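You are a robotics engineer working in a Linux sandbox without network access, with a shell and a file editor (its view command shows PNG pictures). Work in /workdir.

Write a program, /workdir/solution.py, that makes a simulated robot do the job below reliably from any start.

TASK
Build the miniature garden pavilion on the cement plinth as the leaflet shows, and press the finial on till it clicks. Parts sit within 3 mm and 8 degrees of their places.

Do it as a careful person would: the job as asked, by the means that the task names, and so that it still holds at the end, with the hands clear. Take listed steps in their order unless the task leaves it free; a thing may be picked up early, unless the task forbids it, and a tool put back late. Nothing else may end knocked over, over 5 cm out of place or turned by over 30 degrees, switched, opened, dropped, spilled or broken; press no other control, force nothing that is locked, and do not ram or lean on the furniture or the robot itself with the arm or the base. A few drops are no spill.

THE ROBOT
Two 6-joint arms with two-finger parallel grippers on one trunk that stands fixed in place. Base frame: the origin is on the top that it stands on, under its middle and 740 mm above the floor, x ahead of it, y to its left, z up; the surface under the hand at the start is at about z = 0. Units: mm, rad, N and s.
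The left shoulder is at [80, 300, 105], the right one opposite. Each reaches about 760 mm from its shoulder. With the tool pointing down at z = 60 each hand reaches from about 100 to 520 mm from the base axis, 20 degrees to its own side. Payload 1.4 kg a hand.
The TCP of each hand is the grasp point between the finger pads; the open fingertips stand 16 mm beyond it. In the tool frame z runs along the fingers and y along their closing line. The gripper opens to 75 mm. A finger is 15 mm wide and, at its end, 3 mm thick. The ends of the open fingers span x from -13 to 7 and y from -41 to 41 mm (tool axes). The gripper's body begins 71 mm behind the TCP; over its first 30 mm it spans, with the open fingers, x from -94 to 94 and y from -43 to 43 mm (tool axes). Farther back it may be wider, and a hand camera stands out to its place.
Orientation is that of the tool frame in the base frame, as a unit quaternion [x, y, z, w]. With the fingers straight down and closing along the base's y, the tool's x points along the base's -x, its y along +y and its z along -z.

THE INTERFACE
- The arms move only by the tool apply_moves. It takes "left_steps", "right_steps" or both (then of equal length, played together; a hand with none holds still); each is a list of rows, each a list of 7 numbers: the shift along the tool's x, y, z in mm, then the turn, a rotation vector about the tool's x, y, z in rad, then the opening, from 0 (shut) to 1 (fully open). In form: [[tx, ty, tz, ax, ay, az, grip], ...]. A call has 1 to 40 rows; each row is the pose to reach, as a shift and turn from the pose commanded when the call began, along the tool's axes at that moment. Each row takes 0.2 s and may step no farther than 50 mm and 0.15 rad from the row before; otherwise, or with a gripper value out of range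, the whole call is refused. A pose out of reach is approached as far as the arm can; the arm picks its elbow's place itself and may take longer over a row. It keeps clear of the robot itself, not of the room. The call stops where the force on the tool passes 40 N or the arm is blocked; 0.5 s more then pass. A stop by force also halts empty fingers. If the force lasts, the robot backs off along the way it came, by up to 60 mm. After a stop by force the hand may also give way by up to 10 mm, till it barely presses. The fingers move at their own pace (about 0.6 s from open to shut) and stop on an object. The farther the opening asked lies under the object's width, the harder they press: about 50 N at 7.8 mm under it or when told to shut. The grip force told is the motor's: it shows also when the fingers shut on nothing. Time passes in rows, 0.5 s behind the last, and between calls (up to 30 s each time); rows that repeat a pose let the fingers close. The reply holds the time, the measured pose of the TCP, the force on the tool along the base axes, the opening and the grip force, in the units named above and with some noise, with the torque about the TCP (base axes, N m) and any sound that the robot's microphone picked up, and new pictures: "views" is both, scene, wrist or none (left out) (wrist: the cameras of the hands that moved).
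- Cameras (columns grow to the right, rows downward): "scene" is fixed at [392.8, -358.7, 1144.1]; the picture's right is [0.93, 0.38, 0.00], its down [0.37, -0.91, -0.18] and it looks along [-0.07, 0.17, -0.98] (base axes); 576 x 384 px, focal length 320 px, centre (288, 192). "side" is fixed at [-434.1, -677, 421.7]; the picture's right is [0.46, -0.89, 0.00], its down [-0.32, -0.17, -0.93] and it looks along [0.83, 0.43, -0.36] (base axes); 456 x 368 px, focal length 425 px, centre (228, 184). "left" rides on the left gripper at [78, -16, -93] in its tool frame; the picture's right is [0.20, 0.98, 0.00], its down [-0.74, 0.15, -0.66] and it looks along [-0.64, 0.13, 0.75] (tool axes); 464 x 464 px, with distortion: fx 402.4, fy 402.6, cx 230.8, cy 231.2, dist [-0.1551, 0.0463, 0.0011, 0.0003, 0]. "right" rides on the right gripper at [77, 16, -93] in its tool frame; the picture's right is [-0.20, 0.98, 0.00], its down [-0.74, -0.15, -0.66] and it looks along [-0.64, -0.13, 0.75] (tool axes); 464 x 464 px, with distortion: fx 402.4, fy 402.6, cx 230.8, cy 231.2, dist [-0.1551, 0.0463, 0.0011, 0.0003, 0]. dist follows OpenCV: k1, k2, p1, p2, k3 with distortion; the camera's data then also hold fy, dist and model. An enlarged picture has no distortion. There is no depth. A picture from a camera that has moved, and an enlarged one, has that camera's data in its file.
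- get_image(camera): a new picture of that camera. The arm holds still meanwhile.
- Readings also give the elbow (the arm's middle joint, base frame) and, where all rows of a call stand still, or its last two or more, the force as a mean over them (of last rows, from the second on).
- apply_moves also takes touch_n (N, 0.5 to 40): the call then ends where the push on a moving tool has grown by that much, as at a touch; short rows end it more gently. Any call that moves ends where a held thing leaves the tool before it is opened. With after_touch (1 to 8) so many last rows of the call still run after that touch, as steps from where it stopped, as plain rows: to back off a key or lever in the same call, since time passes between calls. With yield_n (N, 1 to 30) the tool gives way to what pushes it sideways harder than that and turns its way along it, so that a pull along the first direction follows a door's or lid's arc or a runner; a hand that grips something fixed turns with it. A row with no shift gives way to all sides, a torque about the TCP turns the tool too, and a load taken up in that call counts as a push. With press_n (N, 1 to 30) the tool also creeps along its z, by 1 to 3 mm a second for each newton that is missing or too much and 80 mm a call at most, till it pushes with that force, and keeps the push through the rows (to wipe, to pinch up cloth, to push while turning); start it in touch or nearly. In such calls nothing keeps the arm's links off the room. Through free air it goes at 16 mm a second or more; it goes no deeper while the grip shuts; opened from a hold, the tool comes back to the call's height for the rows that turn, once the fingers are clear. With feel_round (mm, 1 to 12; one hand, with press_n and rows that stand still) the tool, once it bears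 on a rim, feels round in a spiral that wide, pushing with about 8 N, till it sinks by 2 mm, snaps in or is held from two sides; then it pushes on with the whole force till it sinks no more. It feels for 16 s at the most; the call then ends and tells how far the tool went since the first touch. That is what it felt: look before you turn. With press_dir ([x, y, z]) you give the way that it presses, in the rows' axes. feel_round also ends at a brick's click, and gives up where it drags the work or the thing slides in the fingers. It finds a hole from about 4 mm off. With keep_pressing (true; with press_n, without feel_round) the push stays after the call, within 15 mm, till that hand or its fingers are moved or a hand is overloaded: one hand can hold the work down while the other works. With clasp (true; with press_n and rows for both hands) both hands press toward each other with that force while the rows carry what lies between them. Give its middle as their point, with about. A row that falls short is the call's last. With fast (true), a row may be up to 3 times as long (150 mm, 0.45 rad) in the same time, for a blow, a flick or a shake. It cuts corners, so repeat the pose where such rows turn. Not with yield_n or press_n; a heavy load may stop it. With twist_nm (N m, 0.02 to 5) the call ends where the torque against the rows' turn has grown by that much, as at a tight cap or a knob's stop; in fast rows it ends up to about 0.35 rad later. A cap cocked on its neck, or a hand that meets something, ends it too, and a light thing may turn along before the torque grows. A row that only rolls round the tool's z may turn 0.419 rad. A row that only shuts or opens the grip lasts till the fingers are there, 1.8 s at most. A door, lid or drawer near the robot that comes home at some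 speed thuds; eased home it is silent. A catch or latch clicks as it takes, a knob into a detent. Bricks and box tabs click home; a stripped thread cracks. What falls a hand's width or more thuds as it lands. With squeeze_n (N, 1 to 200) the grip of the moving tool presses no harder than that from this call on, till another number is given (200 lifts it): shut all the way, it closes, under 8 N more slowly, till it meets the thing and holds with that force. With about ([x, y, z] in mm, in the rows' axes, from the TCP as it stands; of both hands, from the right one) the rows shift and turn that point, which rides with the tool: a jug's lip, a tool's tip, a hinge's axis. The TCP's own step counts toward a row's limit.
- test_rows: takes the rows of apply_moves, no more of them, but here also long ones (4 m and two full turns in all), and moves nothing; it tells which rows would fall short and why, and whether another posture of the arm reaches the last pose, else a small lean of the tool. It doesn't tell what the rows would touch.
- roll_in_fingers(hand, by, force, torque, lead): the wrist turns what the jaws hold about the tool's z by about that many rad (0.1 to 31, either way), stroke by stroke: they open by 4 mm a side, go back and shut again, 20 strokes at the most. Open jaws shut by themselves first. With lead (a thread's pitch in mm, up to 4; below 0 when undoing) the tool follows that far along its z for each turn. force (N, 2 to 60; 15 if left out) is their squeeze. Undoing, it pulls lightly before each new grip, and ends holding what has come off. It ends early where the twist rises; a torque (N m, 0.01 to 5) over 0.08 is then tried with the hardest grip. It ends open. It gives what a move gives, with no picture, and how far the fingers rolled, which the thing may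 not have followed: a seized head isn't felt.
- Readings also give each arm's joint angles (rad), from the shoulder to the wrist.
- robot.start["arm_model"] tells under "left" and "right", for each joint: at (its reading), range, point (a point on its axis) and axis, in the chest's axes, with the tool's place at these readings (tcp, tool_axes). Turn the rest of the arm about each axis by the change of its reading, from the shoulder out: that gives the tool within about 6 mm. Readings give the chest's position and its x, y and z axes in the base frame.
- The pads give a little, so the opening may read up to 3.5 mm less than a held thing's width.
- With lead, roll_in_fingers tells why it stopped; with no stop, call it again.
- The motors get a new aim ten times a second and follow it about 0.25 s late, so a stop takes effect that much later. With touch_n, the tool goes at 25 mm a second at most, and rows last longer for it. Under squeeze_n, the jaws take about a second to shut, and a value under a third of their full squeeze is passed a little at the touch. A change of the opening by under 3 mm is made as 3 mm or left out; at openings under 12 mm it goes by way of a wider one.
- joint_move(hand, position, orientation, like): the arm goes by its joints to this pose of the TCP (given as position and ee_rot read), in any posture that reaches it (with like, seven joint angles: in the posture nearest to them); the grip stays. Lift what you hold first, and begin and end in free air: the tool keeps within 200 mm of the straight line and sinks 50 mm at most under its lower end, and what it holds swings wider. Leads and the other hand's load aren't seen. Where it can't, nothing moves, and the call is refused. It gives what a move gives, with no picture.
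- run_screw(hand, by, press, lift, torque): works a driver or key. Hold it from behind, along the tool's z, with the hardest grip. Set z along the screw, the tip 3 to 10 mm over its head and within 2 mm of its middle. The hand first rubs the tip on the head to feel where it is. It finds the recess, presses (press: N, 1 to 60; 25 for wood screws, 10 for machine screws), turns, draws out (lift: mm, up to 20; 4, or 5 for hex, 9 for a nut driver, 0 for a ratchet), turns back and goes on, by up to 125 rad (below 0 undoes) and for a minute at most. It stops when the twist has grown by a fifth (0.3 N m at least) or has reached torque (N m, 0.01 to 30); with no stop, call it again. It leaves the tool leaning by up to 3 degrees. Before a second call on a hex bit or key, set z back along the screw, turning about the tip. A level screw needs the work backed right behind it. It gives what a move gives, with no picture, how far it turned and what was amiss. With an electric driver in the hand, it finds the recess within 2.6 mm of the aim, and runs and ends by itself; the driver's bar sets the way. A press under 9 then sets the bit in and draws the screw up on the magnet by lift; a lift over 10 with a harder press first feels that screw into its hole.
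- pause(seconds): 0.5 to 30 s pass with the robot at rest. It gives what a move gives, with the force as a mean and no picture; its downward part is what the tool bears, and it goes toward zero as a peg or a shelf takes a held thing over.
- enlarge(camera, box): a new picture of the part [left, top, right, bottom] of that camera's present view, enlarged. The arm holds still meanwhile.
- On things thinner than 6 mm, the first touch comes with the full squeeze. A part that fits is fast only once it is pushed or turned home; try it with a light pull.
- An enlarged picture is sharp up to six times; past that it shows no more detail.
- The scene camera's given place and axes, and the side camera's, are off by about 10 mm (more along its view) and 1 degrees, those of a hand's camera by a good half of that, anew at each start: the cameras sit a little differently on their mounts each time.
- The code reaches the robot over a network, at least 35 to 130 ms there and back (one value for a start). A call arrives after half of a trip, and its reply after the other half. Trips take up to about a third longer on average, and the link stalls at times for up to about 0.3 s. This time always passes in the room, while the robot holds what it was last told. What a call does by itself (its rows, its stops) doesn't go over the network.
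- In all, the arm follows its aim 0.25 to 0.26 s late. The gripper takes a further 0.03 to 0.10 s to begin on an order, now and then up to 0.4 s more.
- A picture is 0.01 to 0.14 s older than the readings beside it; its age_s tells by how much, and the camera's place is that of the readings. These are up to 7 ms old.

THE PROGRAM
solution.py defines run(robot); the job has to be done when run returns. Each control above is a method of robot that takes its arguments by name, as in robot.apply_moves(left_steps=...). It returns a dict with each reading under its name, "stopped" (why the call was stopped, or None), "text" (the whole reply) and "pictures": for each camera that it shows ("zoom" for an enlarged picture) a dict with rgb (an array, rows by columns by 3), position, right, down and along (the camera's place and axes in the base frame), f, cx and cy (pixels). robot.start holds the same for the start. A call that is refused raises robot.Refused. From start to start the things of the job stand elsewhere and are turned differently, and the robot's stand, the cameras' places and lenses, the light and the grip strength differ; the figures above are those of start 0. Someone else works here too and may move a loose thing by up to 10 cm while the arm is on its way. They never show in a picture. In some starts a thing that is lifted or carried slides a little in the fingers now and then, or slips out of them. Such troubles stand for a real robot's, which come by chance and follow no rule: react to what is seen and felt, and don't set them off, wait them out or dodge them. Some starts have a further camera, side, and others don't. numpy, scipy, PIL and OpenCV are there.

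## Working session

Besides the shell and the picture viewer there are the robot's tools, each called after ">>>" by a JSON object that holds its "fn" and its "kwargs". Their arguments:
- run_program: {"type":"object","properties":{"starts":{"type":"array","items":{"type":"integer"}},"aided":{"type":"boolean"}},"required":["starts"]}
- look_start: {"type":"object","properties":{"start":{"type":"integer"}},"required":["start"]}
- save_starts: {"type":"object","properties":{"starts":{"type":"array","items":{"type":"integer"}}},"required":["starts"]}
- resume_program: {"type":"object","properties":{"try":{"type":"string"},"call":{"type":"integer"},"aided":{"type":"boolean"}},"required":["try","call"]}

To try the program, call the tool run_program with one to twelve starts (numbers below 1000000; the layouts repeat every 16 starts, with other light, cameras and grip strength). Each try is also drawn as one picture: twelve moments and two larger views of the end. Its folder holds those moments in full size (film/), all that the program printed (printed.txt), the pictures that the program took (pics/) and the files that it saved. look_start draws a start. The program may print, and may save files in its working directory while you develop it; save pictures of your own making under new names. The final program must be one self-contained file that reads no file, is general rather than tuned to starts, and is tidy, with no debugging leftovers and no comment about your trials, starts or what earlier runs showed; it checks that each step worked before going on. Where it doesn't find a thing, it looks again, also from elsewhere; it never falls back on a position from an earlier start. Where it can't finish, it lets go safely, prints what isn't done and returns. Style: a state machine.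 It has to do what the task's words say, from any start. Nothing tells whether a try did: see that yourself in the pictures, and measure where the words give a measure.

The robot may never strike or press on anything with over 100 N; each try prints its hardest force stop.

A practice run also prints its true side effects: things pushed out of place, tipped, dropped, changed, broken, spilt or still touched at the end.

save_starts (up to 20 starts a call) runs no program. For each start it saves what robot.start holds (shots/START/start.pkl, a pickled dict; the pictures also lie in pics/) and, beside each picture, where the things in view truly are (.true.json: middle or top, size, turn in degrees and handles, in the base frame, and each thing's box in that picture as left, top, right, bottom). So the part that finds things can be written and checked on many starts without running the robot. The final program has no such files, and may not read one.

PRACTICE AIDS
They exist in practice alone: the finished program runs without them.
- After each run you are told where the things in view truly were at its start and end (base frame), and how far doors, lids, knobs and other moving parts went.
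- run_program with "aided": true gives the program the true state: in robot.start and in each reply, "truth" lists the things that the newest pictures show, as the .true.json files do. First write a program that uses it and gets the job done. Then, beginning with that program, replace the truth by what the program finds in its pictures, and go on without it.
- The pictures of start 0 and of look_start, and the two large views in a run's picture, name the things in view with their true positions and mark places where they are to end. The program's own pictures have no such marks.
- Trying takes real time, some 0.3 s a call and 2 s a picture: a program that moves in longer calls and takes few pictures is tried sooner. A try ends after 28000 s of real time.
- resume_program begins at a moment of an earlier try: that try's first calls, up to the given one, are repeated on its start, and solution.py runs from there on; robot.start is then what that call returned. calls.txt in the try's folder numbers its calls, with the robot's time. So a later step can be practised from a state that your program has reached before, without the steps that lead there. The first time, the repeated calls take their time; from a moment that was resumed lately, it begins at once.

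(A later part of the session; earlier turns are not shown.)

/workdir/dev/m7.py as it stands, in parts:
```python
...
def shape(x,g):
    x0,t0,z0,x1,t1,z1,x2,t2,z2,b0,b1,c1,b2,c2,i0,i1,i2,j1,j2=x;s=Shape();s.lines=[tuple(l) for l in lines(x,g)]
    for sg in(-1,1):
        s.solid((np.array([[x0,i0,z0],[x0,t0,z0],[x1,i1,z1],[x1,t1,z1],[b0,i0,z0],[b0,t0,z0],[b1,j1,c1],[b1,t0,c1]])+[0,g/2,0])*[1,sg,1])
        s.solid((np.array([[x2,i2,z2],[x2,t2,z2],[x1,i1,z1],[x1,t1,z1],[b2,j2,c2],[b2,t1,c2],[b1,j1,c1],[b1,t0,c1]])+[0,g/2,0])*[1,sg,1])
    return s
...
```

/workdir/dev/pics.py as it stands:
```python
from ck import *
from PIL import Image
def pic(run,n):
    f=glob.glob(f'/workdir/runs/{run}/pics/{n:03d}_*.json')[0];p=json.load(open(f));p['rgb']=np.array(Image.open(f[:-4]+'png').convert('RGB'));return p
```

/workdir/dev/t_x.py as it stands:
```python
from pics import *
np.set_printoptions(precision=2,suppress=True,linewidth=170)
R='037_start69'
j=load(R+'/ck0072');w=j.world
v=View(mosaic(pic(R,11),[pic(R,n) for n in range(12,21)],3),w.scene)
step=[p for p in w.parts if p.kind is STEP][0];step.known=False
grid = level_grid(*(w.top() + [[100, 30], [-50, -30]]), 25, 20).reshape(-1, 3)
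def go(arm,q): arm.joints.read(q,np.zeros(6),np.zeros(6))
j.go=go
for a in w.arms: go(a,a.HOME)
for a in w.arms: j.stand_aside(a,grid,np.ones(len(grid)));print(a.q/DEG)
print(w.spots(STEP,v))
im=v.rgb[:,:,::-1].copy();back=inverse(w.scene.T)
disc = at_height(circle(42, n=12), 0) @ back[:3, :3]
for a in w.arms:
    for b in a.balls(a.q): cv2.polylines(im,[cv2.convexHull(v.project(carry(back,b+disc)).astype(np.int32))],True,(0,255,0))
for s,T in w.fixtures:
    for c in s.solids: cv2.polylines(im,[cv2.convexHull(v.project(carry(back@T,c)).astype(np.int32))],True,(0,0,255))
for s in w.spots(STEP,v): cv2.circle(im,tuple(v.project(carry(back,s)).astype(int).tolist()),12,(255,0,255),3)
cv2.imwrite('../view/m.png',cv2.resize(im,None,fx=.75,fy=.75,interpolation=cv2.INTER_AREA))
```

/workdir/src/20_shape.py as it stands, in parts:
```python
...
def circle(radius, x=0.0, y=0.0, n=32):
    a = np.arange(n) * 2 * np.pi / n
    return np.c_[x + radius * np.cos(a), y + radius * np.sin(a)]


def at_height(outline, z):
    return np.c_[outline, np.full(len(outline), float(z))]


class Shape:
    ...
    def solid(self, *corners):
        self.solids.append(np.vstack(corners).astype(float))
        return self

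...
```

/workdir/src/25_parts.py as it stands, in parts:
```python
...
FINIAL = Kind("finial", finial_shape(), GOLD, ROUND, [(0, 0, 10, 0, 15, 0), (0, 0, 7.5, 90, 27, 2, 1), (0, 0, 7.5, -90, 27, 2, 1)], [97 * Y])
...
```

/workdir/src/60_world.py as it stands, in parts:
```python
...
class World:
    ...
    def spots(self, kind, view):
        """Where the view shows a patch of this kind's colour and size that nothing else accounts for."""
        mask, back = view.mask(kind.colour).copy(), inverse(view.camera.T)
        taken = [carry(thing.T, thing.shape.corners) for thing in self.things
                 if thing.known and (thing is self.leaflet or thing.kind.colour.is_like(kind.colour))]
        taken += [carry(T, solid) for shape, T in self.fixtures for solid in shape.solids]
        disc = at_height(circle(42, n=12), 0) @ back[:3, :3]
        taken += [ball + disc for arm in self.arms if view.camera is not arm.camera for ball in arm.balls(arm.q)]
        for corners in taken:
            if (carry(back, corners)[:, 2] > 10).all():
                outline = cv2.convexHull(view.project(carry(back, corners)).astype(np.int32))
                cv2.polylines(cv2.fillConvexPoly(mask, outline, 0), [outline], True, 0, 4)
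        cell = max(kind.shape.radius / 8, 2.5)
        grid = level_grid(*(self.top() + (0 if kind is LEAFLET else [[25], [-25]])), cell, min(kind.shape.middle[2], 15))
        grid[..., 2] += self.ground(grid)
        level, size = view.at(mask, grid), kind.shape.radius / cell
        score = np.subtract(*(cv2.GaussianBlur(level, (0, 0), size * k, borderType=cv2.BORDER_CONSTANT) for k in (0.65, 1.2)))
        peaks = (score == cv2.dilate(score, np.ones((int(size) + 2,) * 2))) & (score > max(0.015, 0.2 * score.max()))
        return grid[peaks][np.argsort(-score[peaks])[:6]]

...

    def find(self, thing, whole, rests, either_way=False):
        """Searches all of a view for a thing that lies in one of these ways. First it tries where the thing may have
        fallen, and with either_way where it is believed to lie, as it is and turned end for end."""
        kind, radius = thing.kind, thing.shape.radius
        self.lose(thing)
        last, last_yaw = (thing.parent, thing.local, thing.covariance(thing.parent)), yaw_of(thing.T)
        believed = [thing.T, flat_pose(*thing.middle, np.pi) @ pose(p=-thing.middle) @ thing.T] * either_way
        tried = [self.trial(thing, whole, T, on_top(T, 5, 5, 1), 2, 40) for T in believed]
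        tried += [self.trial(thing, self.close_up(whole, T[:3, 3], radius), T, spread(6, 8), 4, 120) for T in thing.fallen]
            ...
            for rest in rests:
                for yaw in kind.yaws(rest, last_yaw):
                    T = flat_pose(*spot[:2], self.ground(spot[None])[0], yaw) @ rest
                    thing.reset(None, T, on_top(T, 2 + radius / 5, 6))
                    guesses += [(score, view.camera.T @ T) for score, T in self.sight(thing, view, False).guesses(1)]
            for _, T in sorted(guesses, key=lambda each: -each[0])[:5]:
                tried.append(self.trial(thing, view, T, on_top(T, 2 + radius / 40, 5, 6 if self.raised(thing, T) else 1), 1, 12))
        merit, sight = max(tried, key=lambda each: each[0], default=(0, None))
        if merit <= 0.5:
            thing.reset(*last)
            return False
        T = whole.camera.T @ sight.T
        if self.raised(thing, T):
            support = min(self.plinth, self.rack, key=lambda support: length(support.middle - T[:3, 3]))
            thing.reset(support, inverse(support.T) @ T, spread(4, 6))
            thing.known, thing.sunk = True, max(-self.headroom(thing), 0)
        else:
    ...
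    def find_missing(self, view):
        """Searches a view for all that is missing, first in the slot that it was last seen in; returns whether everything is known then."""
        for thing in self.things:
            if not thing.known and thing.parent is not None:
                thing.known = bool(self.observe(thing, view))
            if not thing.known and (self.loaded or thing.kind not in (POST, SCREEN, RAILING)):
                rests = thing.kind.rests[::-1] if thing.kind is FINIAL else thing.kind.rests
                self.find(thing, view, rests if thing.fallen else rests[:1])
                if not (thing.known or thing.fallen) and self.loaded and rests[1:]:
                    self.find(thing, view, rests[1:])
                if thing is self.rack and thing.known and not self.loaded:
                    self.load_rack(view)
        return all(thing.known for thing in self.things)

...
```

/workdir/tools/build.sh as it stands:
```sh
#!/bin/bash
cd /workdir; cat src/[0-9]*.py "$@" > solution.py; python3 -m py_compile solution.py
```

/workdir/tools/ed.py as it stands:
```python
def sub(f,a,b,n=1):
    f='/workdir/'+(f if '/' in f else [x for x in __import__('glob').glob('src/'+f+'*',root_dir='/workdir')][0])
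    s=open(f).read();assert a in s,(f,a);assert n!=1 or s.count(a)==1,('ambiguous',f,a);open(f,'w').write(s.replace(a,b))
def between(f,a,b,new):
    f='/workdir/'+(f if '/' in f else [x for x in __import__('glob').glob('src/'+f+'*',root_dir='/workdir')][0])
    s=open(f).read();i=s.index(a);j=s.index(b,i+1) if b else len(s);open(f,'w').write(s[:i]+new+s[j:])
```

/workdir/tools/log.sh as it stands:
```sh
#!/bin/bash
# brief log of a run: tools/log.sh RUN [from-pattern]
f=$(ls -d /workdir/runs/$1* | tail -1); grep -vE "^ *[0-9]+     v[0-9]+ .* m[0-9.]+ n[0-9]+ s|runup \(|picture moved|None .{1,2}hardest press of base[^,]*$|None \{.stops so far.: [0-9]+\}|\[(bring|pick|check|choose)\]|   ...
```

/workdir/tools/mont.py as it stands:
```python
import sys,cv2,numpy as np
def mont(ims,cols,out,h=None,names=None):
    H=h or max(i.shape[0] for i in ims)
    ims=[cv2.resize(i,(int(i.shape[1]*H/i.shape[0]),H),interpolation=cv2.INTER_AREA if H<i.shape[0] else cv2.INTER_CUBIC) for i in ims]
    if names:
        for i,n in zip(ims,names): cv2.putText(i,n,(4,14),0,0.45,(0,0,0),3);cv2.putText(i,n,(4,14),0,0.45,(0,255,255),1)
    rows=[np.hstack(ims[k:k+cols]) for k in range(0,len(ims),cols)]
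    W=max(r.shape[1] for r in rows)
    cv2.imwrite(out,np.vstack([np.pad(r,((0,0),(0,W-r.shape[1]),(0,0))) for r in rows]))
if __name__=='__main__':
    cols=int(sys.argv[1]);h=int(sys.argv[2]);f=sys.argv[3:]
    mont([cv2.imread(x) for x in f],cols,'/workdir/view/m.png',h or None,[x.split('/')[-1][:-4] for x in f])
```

View /workdir/view/m.png

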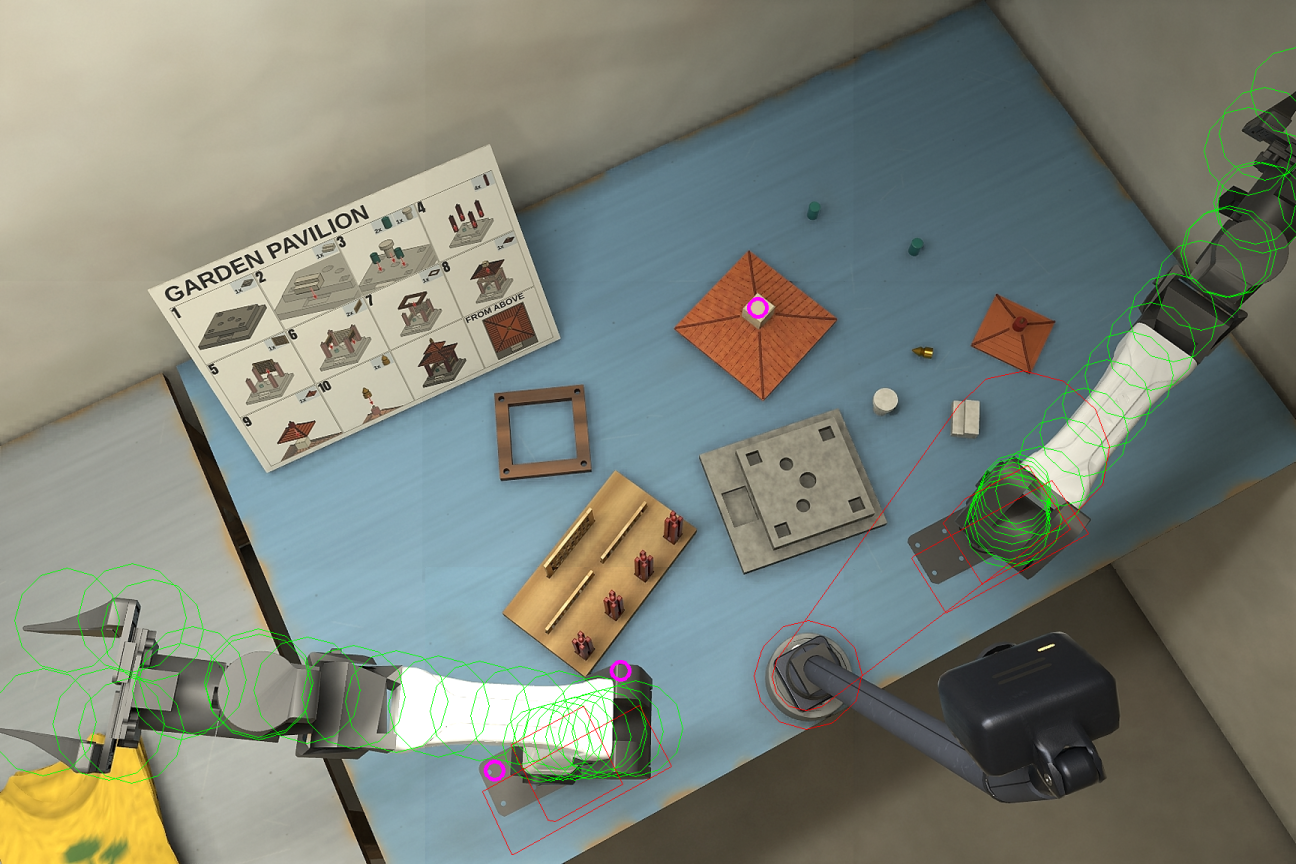

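```bash
cd /workdir; PYTHONPATH=tools python3 - <<'E'
from ed import *
sub('60','''for shape, T in self.fixtures for solid in shape.solids]
        disc = at_height(circle(42, n=12), 0) @ back[:3, :3]''','''for shape, T in self.fixtures for solid in shape.solids if solid[:, 2].max() < 200]
        disc = at_height(circle(52, n=12), 0) @ back[:3, :3]''')
sub('60','''    def find(self, thing, whole, rests, either_way=False):''','''    def find(self, thing, whole, rests, either_way=False, least=0.5):''')
sub('60','''        if merit <= 0.5:''','''        if merit <= least:''')
sub('60','''                    self.find(thing, view, rests[1:])''','''                    self.find(thing, view, rests[1:], least=0.5 if thing.kind is FINIAL else 0.65)''')
E
cd dev; python3 t_x.py; cd ..; tools/build.sh dev/spy.py
```

```text
[-57.54 -20.76  91.16   1.34  90.     0.  ]
[-67.6  -30.94 110.34 -21.93  90.     0.  ]
[[ 186.96 -354.29   10.  ]
 [ 454.7  -194.39   10.  ]
 [  79.12 -224.14   10.  ]
 [  71.68  389.43   10.  ]]
```

>>> {"fn": "run_program", "kwargs": {"starts": [68,69,76,79]}}

```text
start 68: the program ran to its end; ended at 2398 s after 1858 calls; force stops 0; side effects: none; picture: runs/038_start68/film.png
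truly, at the start (base frame, mm): cement plinth middle [283.0, -140.0, 15.0], turned -10.0 degrees; step block middle [170.0, -439.0, 10.0], turned 67.0 degrees; miniature table middle [490.0, -135.0, 19.0], turned -117.0 degrees; drum stool middle [548.0, -135.0, 13.0], turned 106.0 degrees; drum stool middle [588.0, -224.0, 13.0], turned 119.0 degrees; grooved post middle [178.0, 231.0, 56.0], turned -98.0 degrees; grooved post middle [169.0, 171.0, 56.0], turned -98.0 degrees; grooved post middle [161.0, 112.0, 56.0], turned -98.0 degrees; grooved post middle [152.0, 52.0, 56.0], turned -98.0 degrees; low railing middle [222.0, 189.0, 22.0], turned -98.0 degrees; low railing middle [207.0, 80.0, 22.0], turned -98.0 degrees; lattice screen middle [256.0, 128.0, 41.0], turned -98.0 degrees; beam frame middle [394.0, 159.0, 6.0], turned 81.0 degrees; large roof middle [325.0, -363.0, 32.0], turned -105.0 degrees; small roof middle [407.0, -534.0, 25.0], turned -158.0 degrees; finial middle [416.0, -206.0, 7.0], turned -64.0 degrees
truly, at the end (base frame, mm): cement plinth middle [275.0, -145.0, 15.0], turned -12.0 degrees; step block middle [261.0, -216.0, 17.0], turned -12.0 degrees; miniature table middle [278.0, -126.0, 37.0], turned -107.0 degrees; grooved post middle [239.0, -71.0, 68.0], turned -102.0 degrees; grooved post middle [337.0, -92.0, 68.0], turned 168.0 degrees; grooved post middle [218.0, -169.0, 68.0], turned -102.0 degrees; low railing middle [228.0, -120.0, 46.0], turned -102.0 degrees; low railing middle [327.0, -140.0, 46.0], turned -102.0 degrees; lattice screen middle [288.0, -82.0, 65.0], turned 168.0 degrees; beam frame middle [278.0, -131.0, 116.0], turned -12.0 degrees; large roof middle [278.0, -130.0, 146.0], turned -12.0 degrees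; small roof middle [278.0, -131.0, 196.0], turned -102.0 degrees; finial middle [278.0, -131.0, 225.0], turned -164.0 degrees
The step block is in its place.
The drum stool is in its place.
The drum stool is in its place.
The miniature table is in its place.
The grooved post is in its place.
The grooved post is in its place.
withdraw: the grooved post does not go into its place
withdraw: the grooved post does not go into its place
withdraw: the grooved post does not go into its place
The grooved post is in its place.
withdraw: the grooved post does not go into its place
The grooved post is in its place.
The lattice screen is in its place.
The low railing is in its place.
The low railing is in its place.
The beam frame is in its place.
The large roof is in its place.
The small roof is in its place.
The finial is in its place.
The pavilion is built, and the finial has clicked on.

start 69: the program ran to its end; ended at 1725 s after 1462 calls; force stops 0; side effects: none; picture: runs/038_start69/film.png
truly, at the start (base frame, mm): cement plinth middle [216.0, -103.0, 15.0], turned 172.0 degrees; step block middle [195.0, -351.0, 10.0], turned 146.0 degrees; miniature table middle [260.0, -264.0, 19.0], turned -37.0 degrees; drum stool middle [551.0, -329.0, 13.0], turned -70.0 degrees; drum stool middle [438.0, -425.0, 13.0], turned -128.0 degrees; grooved post middle [154.0, 224.0, 56.0], turned -64.0 degrees; grooved post middle [180.0, 170.0, 56.0], turned -64.0 degrees; grooved post middle [206.0, 116.0, 56.0], turned -64.0 degrees; grooved post middle [232.0, 62.0, 56.0], turned -64.0 degrees; low railing middle [214.0, 214.0, 22.0], turned -64.0 degrees; low railing middle [262.0, 115.0, 22.0], turned -64.0 degrees; lattice screen middle [276.0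, 183.0, 41.0], turned -64.0 degrees; beam frame middle [435.0, 146.0, 6.0], turned -112.0 degrees; large roof middle [439.0, -175.0, 32.0], turned -69.0 degrees; small roof middle [269.0, -477.0, 25.0], turned -56.0 degrees; finial middle [302.0, -353.0, 7.0], turned 49.0 degrees
truly, at the end (base frame, mm): cement plinth middle [216.0, -103.0, 15.0], turned 172.0 degrees; step block middle [227.0, -31.0, 17.0], turned 172.0 degrees; miniature table middle [213.0, -122.0, 37.0], turned 52.0 degrees; drum stool middle [245.0, -109.0, 31.0], turned 79.0 degrees; drum stool middle [187.0, -100.0, 31.0], turned -69.0 degrees; grooved post middle [271.0, -75.0, 68.0], turned -98.0 degrees; grooved post middle [172.0, -61.0, 68.0], turned -98.0 degrees; grooved post middle [257.0, -174.0, 68.0], turned 172.0 degrees; grooved post middle [158.0, -160.0, 68.0], turned -8.0 degrees; low railing middle [165.0, -111.0, 46.0], turned -98.0 degrees; low railing middle [264.0, -125.0, 46.0], turned -98.0 degrees; lattice screen middle [208.0, -167.0, 65.0], turned 172.0 degrees; beam frame middle [215.0, -118.0, 116.0], turned 172.0 degrees; large roof middle [215.0, -118.0, 146.0], turned -8.0 degrees; small roof middle [216.0, -118.0, 196.0], turned 82.0 degrees; finial middle [216.0, -118.0, 225.0], turned -131.0 degrees
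The step block is in its place.
The drum stool is in its place.
The drum stool is in its place.
The miniature table is in its place.
calibrate: the left arm was stopped: row 28 (row 28: the arm would meet the robot's body; short by 13.0 mm and 0.087 rad)
The grooved post is in its place.
withdraw: the grooved post does not go into its place
withdraw: the grooved post does not go into its place
The grooved post is in its place.
The grooved post is in its place.
The grooved post is in its place.
The lattice screen is in its place.
The low railing is in its place.
The low railing is in its place.
The beam frame is in its place.
The large roof is in its place.
The small roof is in its place.
The finial is in its place.
The pavilion is built, and the finial has clicked on.

start 76: the program ran to its end; ended at 1171 s after 811 calls; force stops 0; side effects: none; picture: runs/038_start76/film.png
truly, at the start (base frame, mm): cement plinth middle [406.0, -209.0, 15.0], turned -4.0 degrees; step block middle [255.0, -486.0, 10.0], turned 60.0 degrees; miniature table middle [272.0, -254.0, 19.0], turned -131.0 degrees; drum stool middle [168.0, -619.0, 13.0], turned -43.0 degrees; drum stool middle [177.0, -427.0, 13.0], turned -173.0 degrees; grooved post middle [150.0, 130.0, 56.0], turned -80.0 degrees; grooved post middle [160.0, 71.0, 56.0], turned -80.0 degrees; grooved post middle [171.0, 12.0, 56.0], turned -80.0 degrees; grooved post middle [181.0, -47.0, 56.0], turned -80.0 degrees; low railing middle [205.0, 105.0, 22.0], turned -80.0 degrees; low railing middle [224.0, -4.0, 22.0], turned -80.0 degrees; lattice screen middle [256.0, 58.0, 41.0], turned -80.0 degrees; beam frame middle [434.0, 105.0, 6.0], turned -68.0 degrees; large roof middle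 [417.0, -410.0, 32.0], turned -88.0 degrees; small roof middle [621.0, -477.0, 25.0], turned -15.0 degrees; finial middle [173.0, -530.0, 7.0], turned -74.0 degrees
truly, at the end (base frame, mm): cement plinth middle [406.0, -209.0, 15.0], turned -4.0 degrees; step block middle [401.0, -280.0, 17.0], turned -4.0 degrees; miniature table middle [407.0, -190.0, 37.0], turned -130.0 degrees; grooved post middle [354.0, -240.0, 68.0], turned 176.0 degrees; grooved post middle [362.0, -140.0, 68.0], turned 176.0 degrees; grooved post middle [461.0, -148.0, 68.0], turned 176.0 degrees; grooved post middle [454.0, -247.0, 68.0], turned 176.0 degrees; low railing middle [457.0, -198.0, 46.0], turned -94.0 degrees; beam frame middle [408.0, -194.0, 116.0], turned -94.0 degrees; large roof middle [408.0, -194.0, 146.0], turned -94.0 degrees; small roof middle [409.0, -194.0, 196.0], turned -4.0 degrees; finial middle [409.0, -194.0, 225.0], turned -163.0 degrees
The step block is in its place.
The drum stool is in its place.
The miniature table is in its place.
The drum stool is in its place.
The grooved post is in its place.
The grooved post is in its place.
The grooved post is in its place.
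The grooved post is in its place.
The lattice screen is in its place.
The low railing is in its place.
The low railing is in its place.
The beam frame is in its place.
The large roof is in its place.
The small roof is in its place.
The finial is in its place.
The pavilion is built, and the finial has clicked on.

start 79: the program ran to its end; ended at 1261 s after 867 calls; force stops 0; side effects: none; picture: runs/038_start79/film.png
truly, at the start (base frame, mm): cement plinth middle [340.0, -181.0, 15.0], turned -97.0 degrees; step block middle [308.0, -413.0, 10.0], turned 32.0 degrees; miniature table middle [507.0, -465.0, 19.0], turned 61.0 degrees; drum stool middle [247.0, -453.0, 13.0], turned 87.0 degrees; drum stool middle [99.0, -469.0, 13.0], turned -64.0 degrees; grooved post middle [239.0, 172.0, 56.0], turned -113.0 degrees; grooved post middle [216.0, 117.0, 56.0], turned -113.0 degrees; grooved post middle [192.0, 61.0, 56.0], turned -113.0 degrees; grooved post middle [169.0, 6.0, 56.0], turned -113.0 degrees; low railing middle [271.0, 120.0, 22.0], turned -113.0 degrees; low railing middle [229.0, 19.0, 22.0], turned -113.0 degrees; lattice screen middle [289.0, 53.0, 41.0], turned -113.0 degrees; beam frame middle [450.0, 23.0, 6.0], turned -92.0 degrees; large roof middle [574.0, -314.0, 32.0], turned 137.0 degrees; small roof middle [380.0, -619.0, 25.0], turned 17.0 degrees; finial middle [305.0, -325.0, 7.0], turned -12.0 degrees
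truly, at the end (base frame, mm): cement plinth middle [340.0, -181.0, 15.0], turned -97.0 degrees; step block middle [268.0, -172.0, 17.0], turned -97.0 degrees; miniature table middle [358.0, -184.0, 37.0], turned -165.0 degrees; drum stool middle [338.0, -210.0, 31.0], turned 129.0 degrees; drum stool middle [344.0, -153.0, 31.0], turned 14.0 degrees; grooved post middle [399.0, -238.0, 68.0], turned 173.0 degrees; grooved post middle [299.0, -226.0, 68.0], turned 173.0 degrees; grooved post middle [311.0, -127.0, 68.0], turned -97.0 degrees; grooved post middle [411.0, -139.0, 68.0], turned 173.0 degrees; low railing middle [349.0, -232.0, 46.0], turned 173.0 degrees; low railing middle [361.0, -133.0, 46.0], turned 173.0 degrees; lattice screen middle [404.0, -188.0, 65.0], turned -97.0 degrees; beam frame middle [355.0, -182.0, 116.0], turned -97.0 degrees; large roof middle [355.0, -182.0, 146.0], turned 173.0 degrees; small roof middle [356.0, -182.0, 196.0], turned 83.0 degrees; finial middle [356.0, -182.0, 225.0], turned -153.0 degrees
The step block is in its place.
The drum stool is in its place.
The drum stool is in its place.
The miniature table is in its place.
The grooved post is in its place.
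The grooved post is in its place.
The grooved post is in its place.
The grooved post is in its place.
The lattice screen is in its place.
The low railing is in its place.
The low railing is in its place.
The beam frame is in its place.
The large roof is in its place.
The small roof is in its place.
The finial is in its place.
The pavilion is built, and the finial has clicked on.
```

```bash
cd /workdir; cp -r src old/src_038; tools/log.sh 038_start68 | grep -vE "lean \(|strive|find|False" | cut -c1-130 | awk '/errand grooved/{f=1} /errand lattice/{f=0} f' | head -120
```

```text
 279 errand grooved post left tilt 30 hold (0.0 0.0 76.0) cost 8.0 drop 0 place (-50.0 -50.0 18.0)
 286 around (0.2 0.4 -0.4 -0.1 0.0 -0.1) runups 1
 287 grip 0 15.2
 295 watcher None own (-4 107 75)
 297 hover ->dip call=361 (0.3 0.0 3.4 0.3 -0.5 0.0) F(0.3 -1.0 2.1) runups 1 miss 0.2
 299 dip ->sink call=363 (0.3 -0.1 -6.6 -0.1 0.2 -0.2) F(0.3 1.6 -0.3) 
 301 sink ->release call=365 (0.2 -0.2 -11.3 -0.0 0.1 -0.1) F(1.9 -2.8 4.8) 
 304 >> The grooved post is in its place.
 304 checked (0.0 0.0 0.0 0.0 0.0 0.0) at (240.8 -159.2 67.9)
 317 errand grooved post right tilt 20 hold (0.0 0.0 76.0) cost 7.8 drop 0 place (50.0 50.0 18.0)
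 327 around (-0.8 -0.7 -0.7 -0.0 -0.2 0.3) runups 2
 328 grip 0 15.2
 347 watcher (50 400 55) own (-104 30 97)
 359 hover ->dip call=460 (0.3 0.7 3.4 0.6 -0.4 0.0) F(0.3 -0.1 1.6) runups 3 miss 0.2
 362 dip ->sink call=463 (0.0 0.1 -5.7 -0.4 0.2 0.4) F(0.9 0.4 1.7) 
 365 sink ->release call=466 (0.1 0.1 -12.1 -0.0 -0.3 0.4) F(2.5 2.3 3.5) 
 369 >> The grooved post is in its place.
 369 checked (0.0 0.0 0.0 0.0 0.0 0.0) at (353.8 -74.9 67.9)
 384 errand grooved post right tilt 30 hold (0.0 0.0 76.0) cost 7.9 drop 0 place (-50.0 50.0 18.0)
 391 around (-0.4 0.8 -0.8 0.4 0.1 0.3) runups 0
 392 grip 0 15.2
 405 watcher (-210 210 20) own (-39 -115 75)
 419 v168 grooved post None m0.49 n7 (0.00 0.00)
 445 hover ->dip call=574 (4.0 -1.1 2.2 -0.5 -3.1 0.1) F(0.6 -0.9 0.3) runups 10 miss 3.7
 450 dip ->withdraw call=580 (5.0 -0.6 -0.5 -0.3 -3.8 0.2) F(-0.7 -2.7 10.8) 
 475 hover ->dip call=603 (0.2 -0.1 3.7 -0.4 -0.4 0.4) F(-0.3 -0.3 1.1) runups 6 miss 0.7
 479 dip ->withdraw call=609 (0.2 -0.0 0.3 -0.3 0.2 0.5) F(-1.8 -2.3 12.3) 
 519 hover ->dip call=644 (4.6 -1.5 3.9 -0.7 -4.3 0.1) F(0.0 -0.9 1.1) runups 10 miss 4.0
 525 dip ->withdraw call=650 (5.1 -0.8 -0.5 -0.3 -3.6 0.3) F(-1.2 -2.7 14.4) 
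 532 v226 grooved post None m0.15 n2 (0.00 0.00)
 536 v228 grooved post None m-0.00 n5 (0.00 0.00)
 555 hover ->dip call=676 (-0.1 0.1 3.9 -0.3 -1.9 -0.4) F(-0.5 -0.1 2.0) runups 7 miss 1.2
 560 dip ->withdraw call=682 (5.6 -0.9 -0.7 -0.4 -4.0 0.4) F(-1.4 -3.4 12.2) 
 571 v246 grooved post None m0.28 n5 (0.00 0.00)
 587 hover ->dip call=705 (2.1 -1.0 7.7 -0.2 -0.9 0.2) F(0.4 -1.2 1.6) runups 6 miss 0.6
 595 dip ->withdraw call=711 (-3.9 -0.0 1.4 0.4 1.8 -0.1) F(-1.8 -1.0 13.8) 
 637 hover ->dip call=746 (-1.7 -0.6 7.2 -0.6 1.7 -0.1) F(0.4 1.0 1.3) runups 10 miss 3.2
 643 dip ->withdraw call=752 (1.2 -0.7 -0.1 -0.1 1.4 0.2) F(-1.3 -1.0 13.8) 
 646 >> withdraw: the grooved post does not go into its place
 646 [recover] t=873 call=755
 647 grip 0 15.2
 648 [survey] t=877 call=758
 668 errand grooved post right tilt 30 hold (0.0 0.0 76.0) cost 14.9 drop 0 place (-50.0 50.0 18.0)
 683 watcher (-196 245 46) own (-28 -121 67)
 689 hover ->dip call=787 (0.6 -0.1 2.7 -0.1 -0.2 -0.3) F(0.1 -0.5 0.9) runups 2 miss 0.4
 694 dip ->withdraw call=793 (1.2 -0.8 0.2 -0.2 0.4 0.1) F(-0.8 -1.4 13.5) 
 709 hover ->dip call=807 (0.8 0.2 1.9 -0.2 -0.5 0.0) F(1.1 -0.5 1.5) runups 3 miss 0.6
 714 dip ->withdraw call=813 (1.4 -0.1 0.4 -0.4 -0.4 0.2) F(-1.9 -2.8 13.8) 
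 733 hover ->dip call=830 (0.9 -0.1 2.0 -0.2 -0.6 -0.0) F(0.6 -0.7 1.3) runups 4 miss 0.6
 739 dip ->withdraw call=836 (1.3 8.7 0.3 -0.4 -0.0 -0.3) F(-1.6 -2.7 12.8) 
 766 hover ->dip call=856 (0.8 -0.3 2.5 -0.2 -0.5 0.0) F(0.6 -0.4 2.4) runups 5 miss 0.3
 773 dip ->withdraw call=862 (1.9 8.7 0.1 -0.4 -0.4 -0.3) F(-1.2 -2.2 13.9) 
 790 hover ->dip call=876 (-0.2 -0.0 1.8 0.1 -0.3 -0.2) F(-0.6 0.0 1.2) runups 3 miss 0.7
 797 dip ->withdraw call=882 (1.0 -0.4 0.6 -0.2 -0.2 0.0) F(-1.1 -0.4 12.4) 
 813 hover ->dip call=896 (0.4 0.5 2.6 -0.1 -0.1 0.1) F(0.6 0.0 1.1) runups 3 miss 0.9
 819 dip ->withdraw call=902 (1.3 -0.3 0.2 -0.4 -0.1 0.2) F(-2.2 -2.0 13.7) 
 822 >> withdraw: the grooved post does not go into its place
 822 [recover] t=1076 call=905
 823 grip 0 15.2
 825 [survey] t=1080 call=908
 842 errand grooved post right tilt 40 hold (0.0 0.0 76.0) cost 14.9 drop 0 place (-50.0 50.0 18.0)
 861 watcher (-255 205 1) own (-29 -121 60)
 877 hover ->dip call=947 (1.1 -0.2 3.8 -0.4 -0.6 0.1) F(-0.9 -1.1 1.5) runups 5 miss 0.5
 883 dip ->withdraw call=953 (2.5 8.6 -0.1 -0.3 -0.0 -0.1) F(-2.1 -2.8 13.3) 
 907 hover ->dip call=973 (0.7 -0.7 3.3 -0.3 -1.1 0.1) F(0.2 -0.7 2.2) runups 5 miss 0.2
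 913 dip ->withdraw call=979 (1.5 -1.1 0.6 -0.4 -0.1 0.2) F(-0.7 -2.5 13.3) 
 932 hover ->dip call=996 (-0.2 0.3 2.3 -0.2 -0.5 -0.1) F(0.9 0.7 1.0) runups 4 miss 1.0
 937 dip ->withdraw call=1002 (1.7 -0.8 0.3 -0.4 -0.1 0.1) F(-1.7 -3.5 13.3) 
 960 hover ->dip call=1022 (-0.3 -0.2 3.7 -0.3 -0.5 0.0) F(0.2 -0.3 1.5) runups 5 miss 1.1
 966 dip ->withdraw call=1028 (1.5 -0.8 0.3 -0.3 -0.0 0.2) F(-1.7 -3.0 14.4) 
 987 hover ->dip call=1045 (0.1 -0.6 2.6 -0.3 -0.3 0.3) F(0.7 0.6 1.1) runups 4 miss 0.5
 993 dip ->withdraw call=1051 (1.1 -0.9 0.4 -0.4 0.5 0.4) F(-1.5 -3.8 14.1) 
1018 hover ->dip call=1071 (1.0 0.1 2.5 -0.3 -0.5 0.2) F(-0.6 -0.9 1.3) runups 5 miss 0.8
1023 dip ->withdraw call=1077 (1.2 -1.0 0.6 -0.3 0.1 0.2) F(-1.1 -3.5 12.9) 
1026 >> withdraw: the grooved post does not go into its place
1026 [recover] t=1317 call=1080
1027 grip 0 15.2
1028 [survey] t=1322 call=1083
1046 errand grooved post right tilt 40 hold (0.0 0.0 76.0) cost 20.9 drop 0 place (-50.0 50.0 18.0)
1061 watcher (-186 231 58) own (-29 -124 45)
1085 hover ->dip call=1127 (0.3 -0.0 2.1 -0.4 -0.1 0.5) F(1.1 -1.1 2.0) runups 7 miss 0.5
1090 dip ->withdraw call=1133 (4.4 -0.0 -2.0 -0.5 -1.7 0.2) F(-2.6 -3.8 12.8) 
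1111 hover ->dip call=1153 (0.5 -0.1 2.3 -0.3 -0.4 0.1) F(0.8 0.6 0.2) runups 5 miss 0.3
1117 dip ->withdraw call=1159 (5.1 -0.9 -2.9 -0.1 -2.7 -0.1) F(-1.8 -1.6 10.6) 
1132 hover ->dip call=1173 (0.2 0.4 2.2 -0.2 -0.2 0.2) F(-0.3 -0.7 1.6) runups 3 miss 0.9
1137 dip ->withdraw call=1179 (4.6 -0.6 -6.9 -0.3 -2.3 0.2) F(-1.4 -0.9 9.1) 
1155 hover ->dip call=1196 (-0.1 0.0 1.8 -0.2 -0.1 0.2) F(1.2 -0.8 1.8) runups 4 miss 0.6
1160 dip ->sink call=1202 (0.1 0.8 -10.1 0.2 0.8 0.4) F(1.0 1.5 5.7) 
1163 sink ->release call=1205 (0.2 1.1 -10.9 -0.1 -0.2 -0.2) F(0.6 -1.2 4.2) 
1167 >> The grooved post is in its place.
1167 checked (0.0 0.0 0.0 0.0 0.0 0.0) at (253.0 -60.7 67.4)
1170 errand grooved post right tilt 50 hold (0.0 0.0 76.0) cost 9.1 drop 0 place (50.0 -50.0 18.0)
1180 around (-0.7 -0.5 -0.1 0.1 0.2 0.1) runups 3
1181 grip 0 15.2
1197 watcher (-247 182 68) own (-29 -124 43)
1209 hover ->dip call=1274 (0.8 -0.9 2.6 -0.7 -0.7 0.1) F(0.0 -0.8 0.8) runups 3 miss 0.7
1215 dip ->withdraw call=1280 (1.8 -0.7 0.1 -0.4 -0.0 0.4) F(-2.6 -1.4 13.8) 
1237 hover ->dip call=1297 (0.7 -0.1 2.7 -0.5 -0.5 -0.1) F(0.2 0.2 1.6) runups 4 miss 0.8
1243 dip ->withdraw call=1303 (1.2 -0.5 0.3 -0.2 -0.1 0.3) F(-1.2 -1.7 13.2) 
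1260 hover ->dip call=1317 (0.0 0.1 3.0 -0.5 0.9 0.1) F(-0.1 -0.9 1.5) runups 3 miss 0.9
1266 dip ->withdraw call=1323 (1.9 -0.5 0.4 -0.1 0.1 0.2) F(-0.9 -1.9 13.2) 
1290 hover ->dip call=1344 (0.0 -1.7 3.4 -0.8 0.4 0.0) F(-0.3 -0.1 1.5) runups 5 miss 0.9
1296 dip ->withdraw call=1350 (-0.3 -0.3 0.4 0.0 1.1 0.0) F(-1.9 -1.8 13.6) 
1315 hover ->dip call=1367 (1.0 -0.0 2.0 -0.2 -1.7 -0.0) F(-0.2 -0.3 1.2) runups 4 miss 1.0
1320 dip ->withdraw call=1373 (2.1 -1.1 -0.7 0.1 -0.2 0.2) F(-1.4 -1.7 13.0) 
1338 hover ->dip call=1390 (-0.3 0.4 2.1 -0.4 -0.1 0.1) F(0.5 0.1 1.5) runups 4 miss 1.0
1344 dip ->withdraw call=1396 (0.6 0.1 0.5 -0.1 0.2 0.2) F(-1.1 -1.9 13.9) 
1347 >> withdraw: the grooved post does not go into its place
1347 [recover] t=1711 call=1400
1348 grip 0 15.2
1350 [survey] t=1716 call=1403
1366 errand grooved post right tilt 50 hold (0.0 0.0 76.0) cost 15.4 drop 0 place (50.0 -50.0 18.0)
1387 watcher (-54 350 129) own (-127 23 36)
1393 hover ->dip call=1438 (0.3 0.5 1.7 0.5 -0.4 -0.1) F(-0.1 -1.2 1.9) runups 2 miss 0.2
1398 dip ->withdraw call=1444 (2.5 -0.1 -0.4 -0.4 -0.6 -0.1) F(-2.5 0.1 11.0) 
1417 hover ->dip call=1464 (-0.2 0.4 2.1 0.4 -0.3 0.1) F(-0.4 0.2 1.3) runups 5 miss 0.6
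1421 dip ->withdraw call=1470 (0.5 -1.7 -1.4 -0.9 -0.2 -0.1) F(-3.1 -0.1 10.4) 
1437 hover ->dip call=1487 (0.0 0.5 2.7 0.4 -0.4 0.0) F(-0.1 -1.5 1.3) runups 4 miss 0.4
1440 dip ->sink call=1490 (0.6 -0.8 -3.6 -0.9 -0.1 -0.1) F(-0.3 -0.3 1.0) 
1443 sink ->release call=1493 (-2.1 -2.5 -11.1 -0.8 2.3 -0.3) F(-1.3 1.5 3.7) 
```

```bash
cd /workdir; grep -E "plinth \(|offsets" runs/038_start68/dev.txt | cut -c1-260; awk '$1>=384 && $1<=450' runs/038_start68/dev.txt | sed 's|  *| |g' | cut -c1-100 | head -90
```

```text
  47   offsets (-0.44 0.16 -0.12 -4.37 -2.30 5.27 0.00 0.05 0.04 0.35 0.43 0.38 -0.12 -0.03 -0.01 -0.16 -0.11 0.01) stand (1.1 -0.5 -2.9 -0.4 -0.8 -0.0) hand (1.1 0.4 -2.5 0.0 -0.4 0.3) mount (2.4 6.0 4.2 -0.4 0.7 -0.4)
 271   offsets (-1.27 -0.06 -0.08 -0.11 -0.04 2.05 0.00 0.05 0.03 0.51 0.49 0.41 -0.02 0.01 -0.02 -0.09 -0.09 -0.03) stand (1.7 3.5 -1.0 -0.1 -0.6 0.1) hand (-0.3 1.3 -1.9 -0.1 -0.1 -0.2) mount (-4.3 5.3 15.9 0.4 -0.8 0.5)
 384 errand grooved post right tilt 30 hold (0.0 0.0 76.0) cost 7.9 drop 0 place (-50.0 50.0 18.0)
 384 [pick] t=540 call=524
 386 grip 38 38.2
 388 picture moved (-1.7 1.0 1.0 -0.1 -0.0 -0.1)
 388 v153 parts holder m0.96 n128 s1 (0.2 -1.2 0.3 -0.0 0.0 0.2)
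 388 v153 grooved post m0.58 n93 s1 (-0.0 -0.0 0.1 -0.1 -0.1 0.5)
 389 v154 parts holder m0.94 n233 s10 (0.4 1.2 -0.1 0.1 -0.0 -0.3)
 389 v154 grooved post m0.65 n198 s4 (0.1 0.4 0.1 -0.2 -0.1 0.5)
 391 v155 parts holder m0.94 n85 s0 (-0.1 0.1 0.2 -0.0 0.0 -0.0)
 391 v155 grooved post m0.66 n289 s2 (-0.3 -0.2 -0.0 -0.1 -0.1 0.3)
 391 around (-0.4 0.8 -0.8 0.4 0.1 0.3) runups 0
 392 grip 0 15.2
 393 picture moved (-0.8 0.0 -2.1 0.0 -0.2 -0.1)
 394 v156 grooved post m0.73 n261 s2 (0.5 -0.1 0.4 0.0 0.1 0.5)
 394 [bring] t=571 call=536
 396 picture moved (0.9 0.2 1.4 -0.1 -0.1 -0.1)
 396 v157 grooved post m0.71 n257 s2 (0.7 -0.2 -0.2 -0.0 -0.3 -0.3)
 398 v158 plinth m0.79 n61 s0 (0.2 -0.0 0.2 -0.0 -0.0 -0.0)
 398 v158 grooved post m0.75 n262 s1 (0.5 -0.1 -0.2 -0.0 -0.2 -0.2)
 403 picture moved (0.5 -1.5 0.4 -0.1 0.1 0.0)
 403 v159 plinth m0.87 n227 s1 (0.7 0.5 0.7 -0.1 -0.1 0.1)
 404 v160 plinth m0.79 n353 s0 (0.1 0.1 0.1 -0.0 -0.0 -0.0)
 404 v160 grooved post m0.90 n30 s1 (-0.6 0.3 0.4 -0.0 -0.2 -0.0)
 405 picture moved (-0.6 -0.5 -0.3 0.0 -0.1 -0.0)
 405 v161 plinth m0.72 n57 s0 (-0.0 0.0 0.1 -0.0 0.0 -0.0)
 405 v161 grooved post m0.73 n262 s1 (0.4 -0.1 -0.2 0.0 -0.2 -0.1)
 405 watcher (-210 210 20) own (-39 -115 75)
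 407 runup (0.45 0.12 0.31 0.20 0.59 0.46) (-2.4 -1.1 -2.8)
 408 v162 plinth m0.77 n352 s0 (0.0 0.1 -0.0 -0.0 -0.0 0.0)
 408 picture moved (0.4 0.2 0.7 -0.0 -0.0 -0.0)
 409 v163 plinth m0.65 n110 s7 (-1.0 0.5 0.3 0.0 -0.0 0.1)
 409 v163 grooved post m0.73 n244 s1 (0.3 -0.1 -0.2 0.0 -0.0 0.0)
 411 runup (0.34 0.16 0.37 0.21 0.45 0.08) (-2.1 -1.4 -3.2)
 411 v164 plinth m0.77 n350 s2 (-0.1 0.1 -0.2 -0.0 -0.0 -0.0)
 412 v165 plinth m0.71 n107 s1 (-0.1 0.1 -0.0 -0.0 -0.0 0.1)
 412 v165 grooved post m0.72 n249 s1 (0.3 -0.1 -0.2 0.0 -0.0 0.0)
 414 runup (0.05 -0.07 0.28 -0.00 -0.00 0.03) (-1.1 -0.7 -1.2)
 415 v166 plinth m0.77 n358 s1 (-0.0 0.1 -0.1 -0.0 0.0 -0.0)
 416 v167 plinth m0.66 n104 s1 (-0.2 0.1 0.0 -0.0 -0.0 0.0)
 416 v167 grooved post m0.72 n261 s1 (0.3 -0.1 -0.2 0.0 -0.0 0.0)
 418 runup (-0.31 -0.05 0.12 0.05 -0.11 0.00) (0.5 -1.4 -0.4)
 418 v168 plinth m0.78 n357 s1 (0.1 0.1 0.1 -0.0 -0.0 0.0)
 419 v168 grooved post None m0.49 n7 (0.00 0.00)
 420 v169 plinth m0.66 n105 s1 (0.3 -0.2 -0.0 -0.0 -0.0 0.0)
 420 v169 grooved post m0.74 n260 s1 (0.3 -0.1 -0.2 0.0 -0.0 0.0)
 422 runup (0.22 0.20 0.08 -0.09 0.20 0.09) (-0.5 0.4 -1.4)
 423 v170 plinth m0.78 n355 s1 (0.1 0.1 0.1 -0.0 -0.0 0.0)
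 423 v170 grooved post m0.92 n14 s0 (-0.4 -0.0 0.0 -0.0 -0.7 -0.0)
 424 v171 plinth m0.66 n98 s1 (-0.0 0.2 0.1 0.0 -0.0 0.0)
 424 v171 grooved post m0.85 n245 s10 (5.5 -1.6 -0.5 -0.3 -1.8 -4.7)
 426 runup (-0.22 -0.10 -0.04 0.04 -0.29 -0.22) (0.4 -0.2 0.8)
 427 v172 plinth m0.79 n352 s1 (0.0 -0.0 0.2 -0.0 -0.0 0.0)
 427 v172 grooved post m0.68 n10 s2 (-2.6 0.3 1.9 0.0 -0.1 -0.1)
 428 v173 plinth m0.66 n96 s1 (-0.0 -0.3 -0.1 -0.0 -0.0 0.0)
 428 v173 grooved post m0.76 n252 s9 (2.2 -0.3 -1.0 0.1 -1.0 -0.6)
 430 runup (-0.04 -0.11 0.12 -0.01 -0.14 -0.20) (-0.3 -0.2 -0.0)
 431 v174 plinth m0.79 n355 s0 (0.1 0.0 0.1 -0.0 -0.0 0.0)
 431 v174 grooved post m0.98 n18 s0 (-2.7 -0.1 -0.0 -0.1 2.1 0.1)
 432 v175 plinth m0.71 n89 s0 (-0.0 0.1 0.1 0.0 -0.0 0.0)
 432 v175 grooved post m0.88 n247 s5 (2.8 -0.0 -3.9 0.4 1.6 -0.5)
 435 runup (0.21 -0.23 0.26 -0.27 0.16 0.32) (-0.8 0.3 -0.1)
 435 v176 plinth m0.79 n356 s0 (0.0 0.0 -0.0 -0.0 -0.0 0.0)
 436 v176 grooved post m0.83 n14 s1 (-1.8 0.1 1.3 -0.0 -0.3 -0.1)
 436 v177 plinth m0.56 n77 s1 (-0.2 0.1 0.1 0.0 -0.0 0.0)
 436 v177 grooved post m0.87 n246 s2 (7.5 -0.4 -1.3 -0.1 -3.5 0.2)
 439 runup (-0.03 0.00 0.05 -0.10 -0.05 -0.13) (0.2 0.2 -0.1)
 440 v178 plinth m0.79 n354 s1 (-0.1 0.1 -0.1 -0.0 0.0 -0.0)
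 440 v178 grooved post m0.81 n16 s3 (-3.6 0.3 1.6 0.1 0.8 -0.2)
 441 v179 plinth m0.59 n98 s0 (-0.1 0.1 0.1 0.0 -0.0 0.0)
 441 v179 grooved post m0.86 n255 s5 (1.1 -0.2 -3.9 0.1 2.8 0.0)
 443 runup (0.03 0.13 0.09 -0.07 0.17 -0.06) (0.2 -0.3 -1.2)
 444 v180 plinth m0.78 n356 s0 (-0.0 0.1 -0.1 -0.0 0.0 0.0)
 444 v180 grooved post m0.94 n35 s0 (-0.2 -0.1 1.0 0.0 -1.8 -0.0)
 445 v181 plinth m0.65 n83 s1 (-0.1 -0.2 -0.1 -0.0 -0.0 0.0)
 445 v181 grooved post m0.87 n246 s2 (5.8 -0.2 -1.7 -0.1 -1.3 0.1)
 445 hover ->dip call=574 (4.0 -1.1 2.2 -0.5 -3.1 0.1) F(0.6 -0.9 0.3) runups 10 miss 3.7
 446 lean (-0.0 -0.0 -2.5) lag (-0.1 1.3 0.9 -0.5 0.4 -1.0) tool (253.8 -66.3 115.1) F(-1.8 -1.4 3.2
 447 lean (-0.0 -0.0 -2.5) lag (-0.2 1.7 1.4 0.1 0.6 -1.0) tool (253.6 -65.7 115.0) F(-0.5 -0.9 6.0)
 447 lean (-0.0 -0.0 -2.5) lag (-0.2 2.2 1.9 0.7 0.9 -0.7) tool (254.1 -65.9 114.7) F(-0.5 -0.8 8.6)
 449 v182 plinth m0.79 n351 s1 (-0.0 0.1 -0.1 -0.0 0.0 0.0)
 449 v182 grooved post m0.92 n35 s6 (-4.6 0.6 2.4 0.2 0.8 -0.0)
 450 v183 plinth m0.58 n99 s0 (0.0 0.3 0.1 0.0 -0.0 0.1)
 450 v183 grooved post m0.88 n229 s2 (6.5 -0.4 -2.4 -0.2 -2.4 0.0)
 450 dip ->withdraw call=580 (5.0 -0.6 -0.5 -0.3 -3.8 0.2) F(-0.7 -2.7 10.8) 
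```

```bash
cd /workdir; python3 tools/mont.py 4 440 runs/038_start68/v{156,160,170,171,180,181,182,183}.jpg
```

```text
(no output)
```

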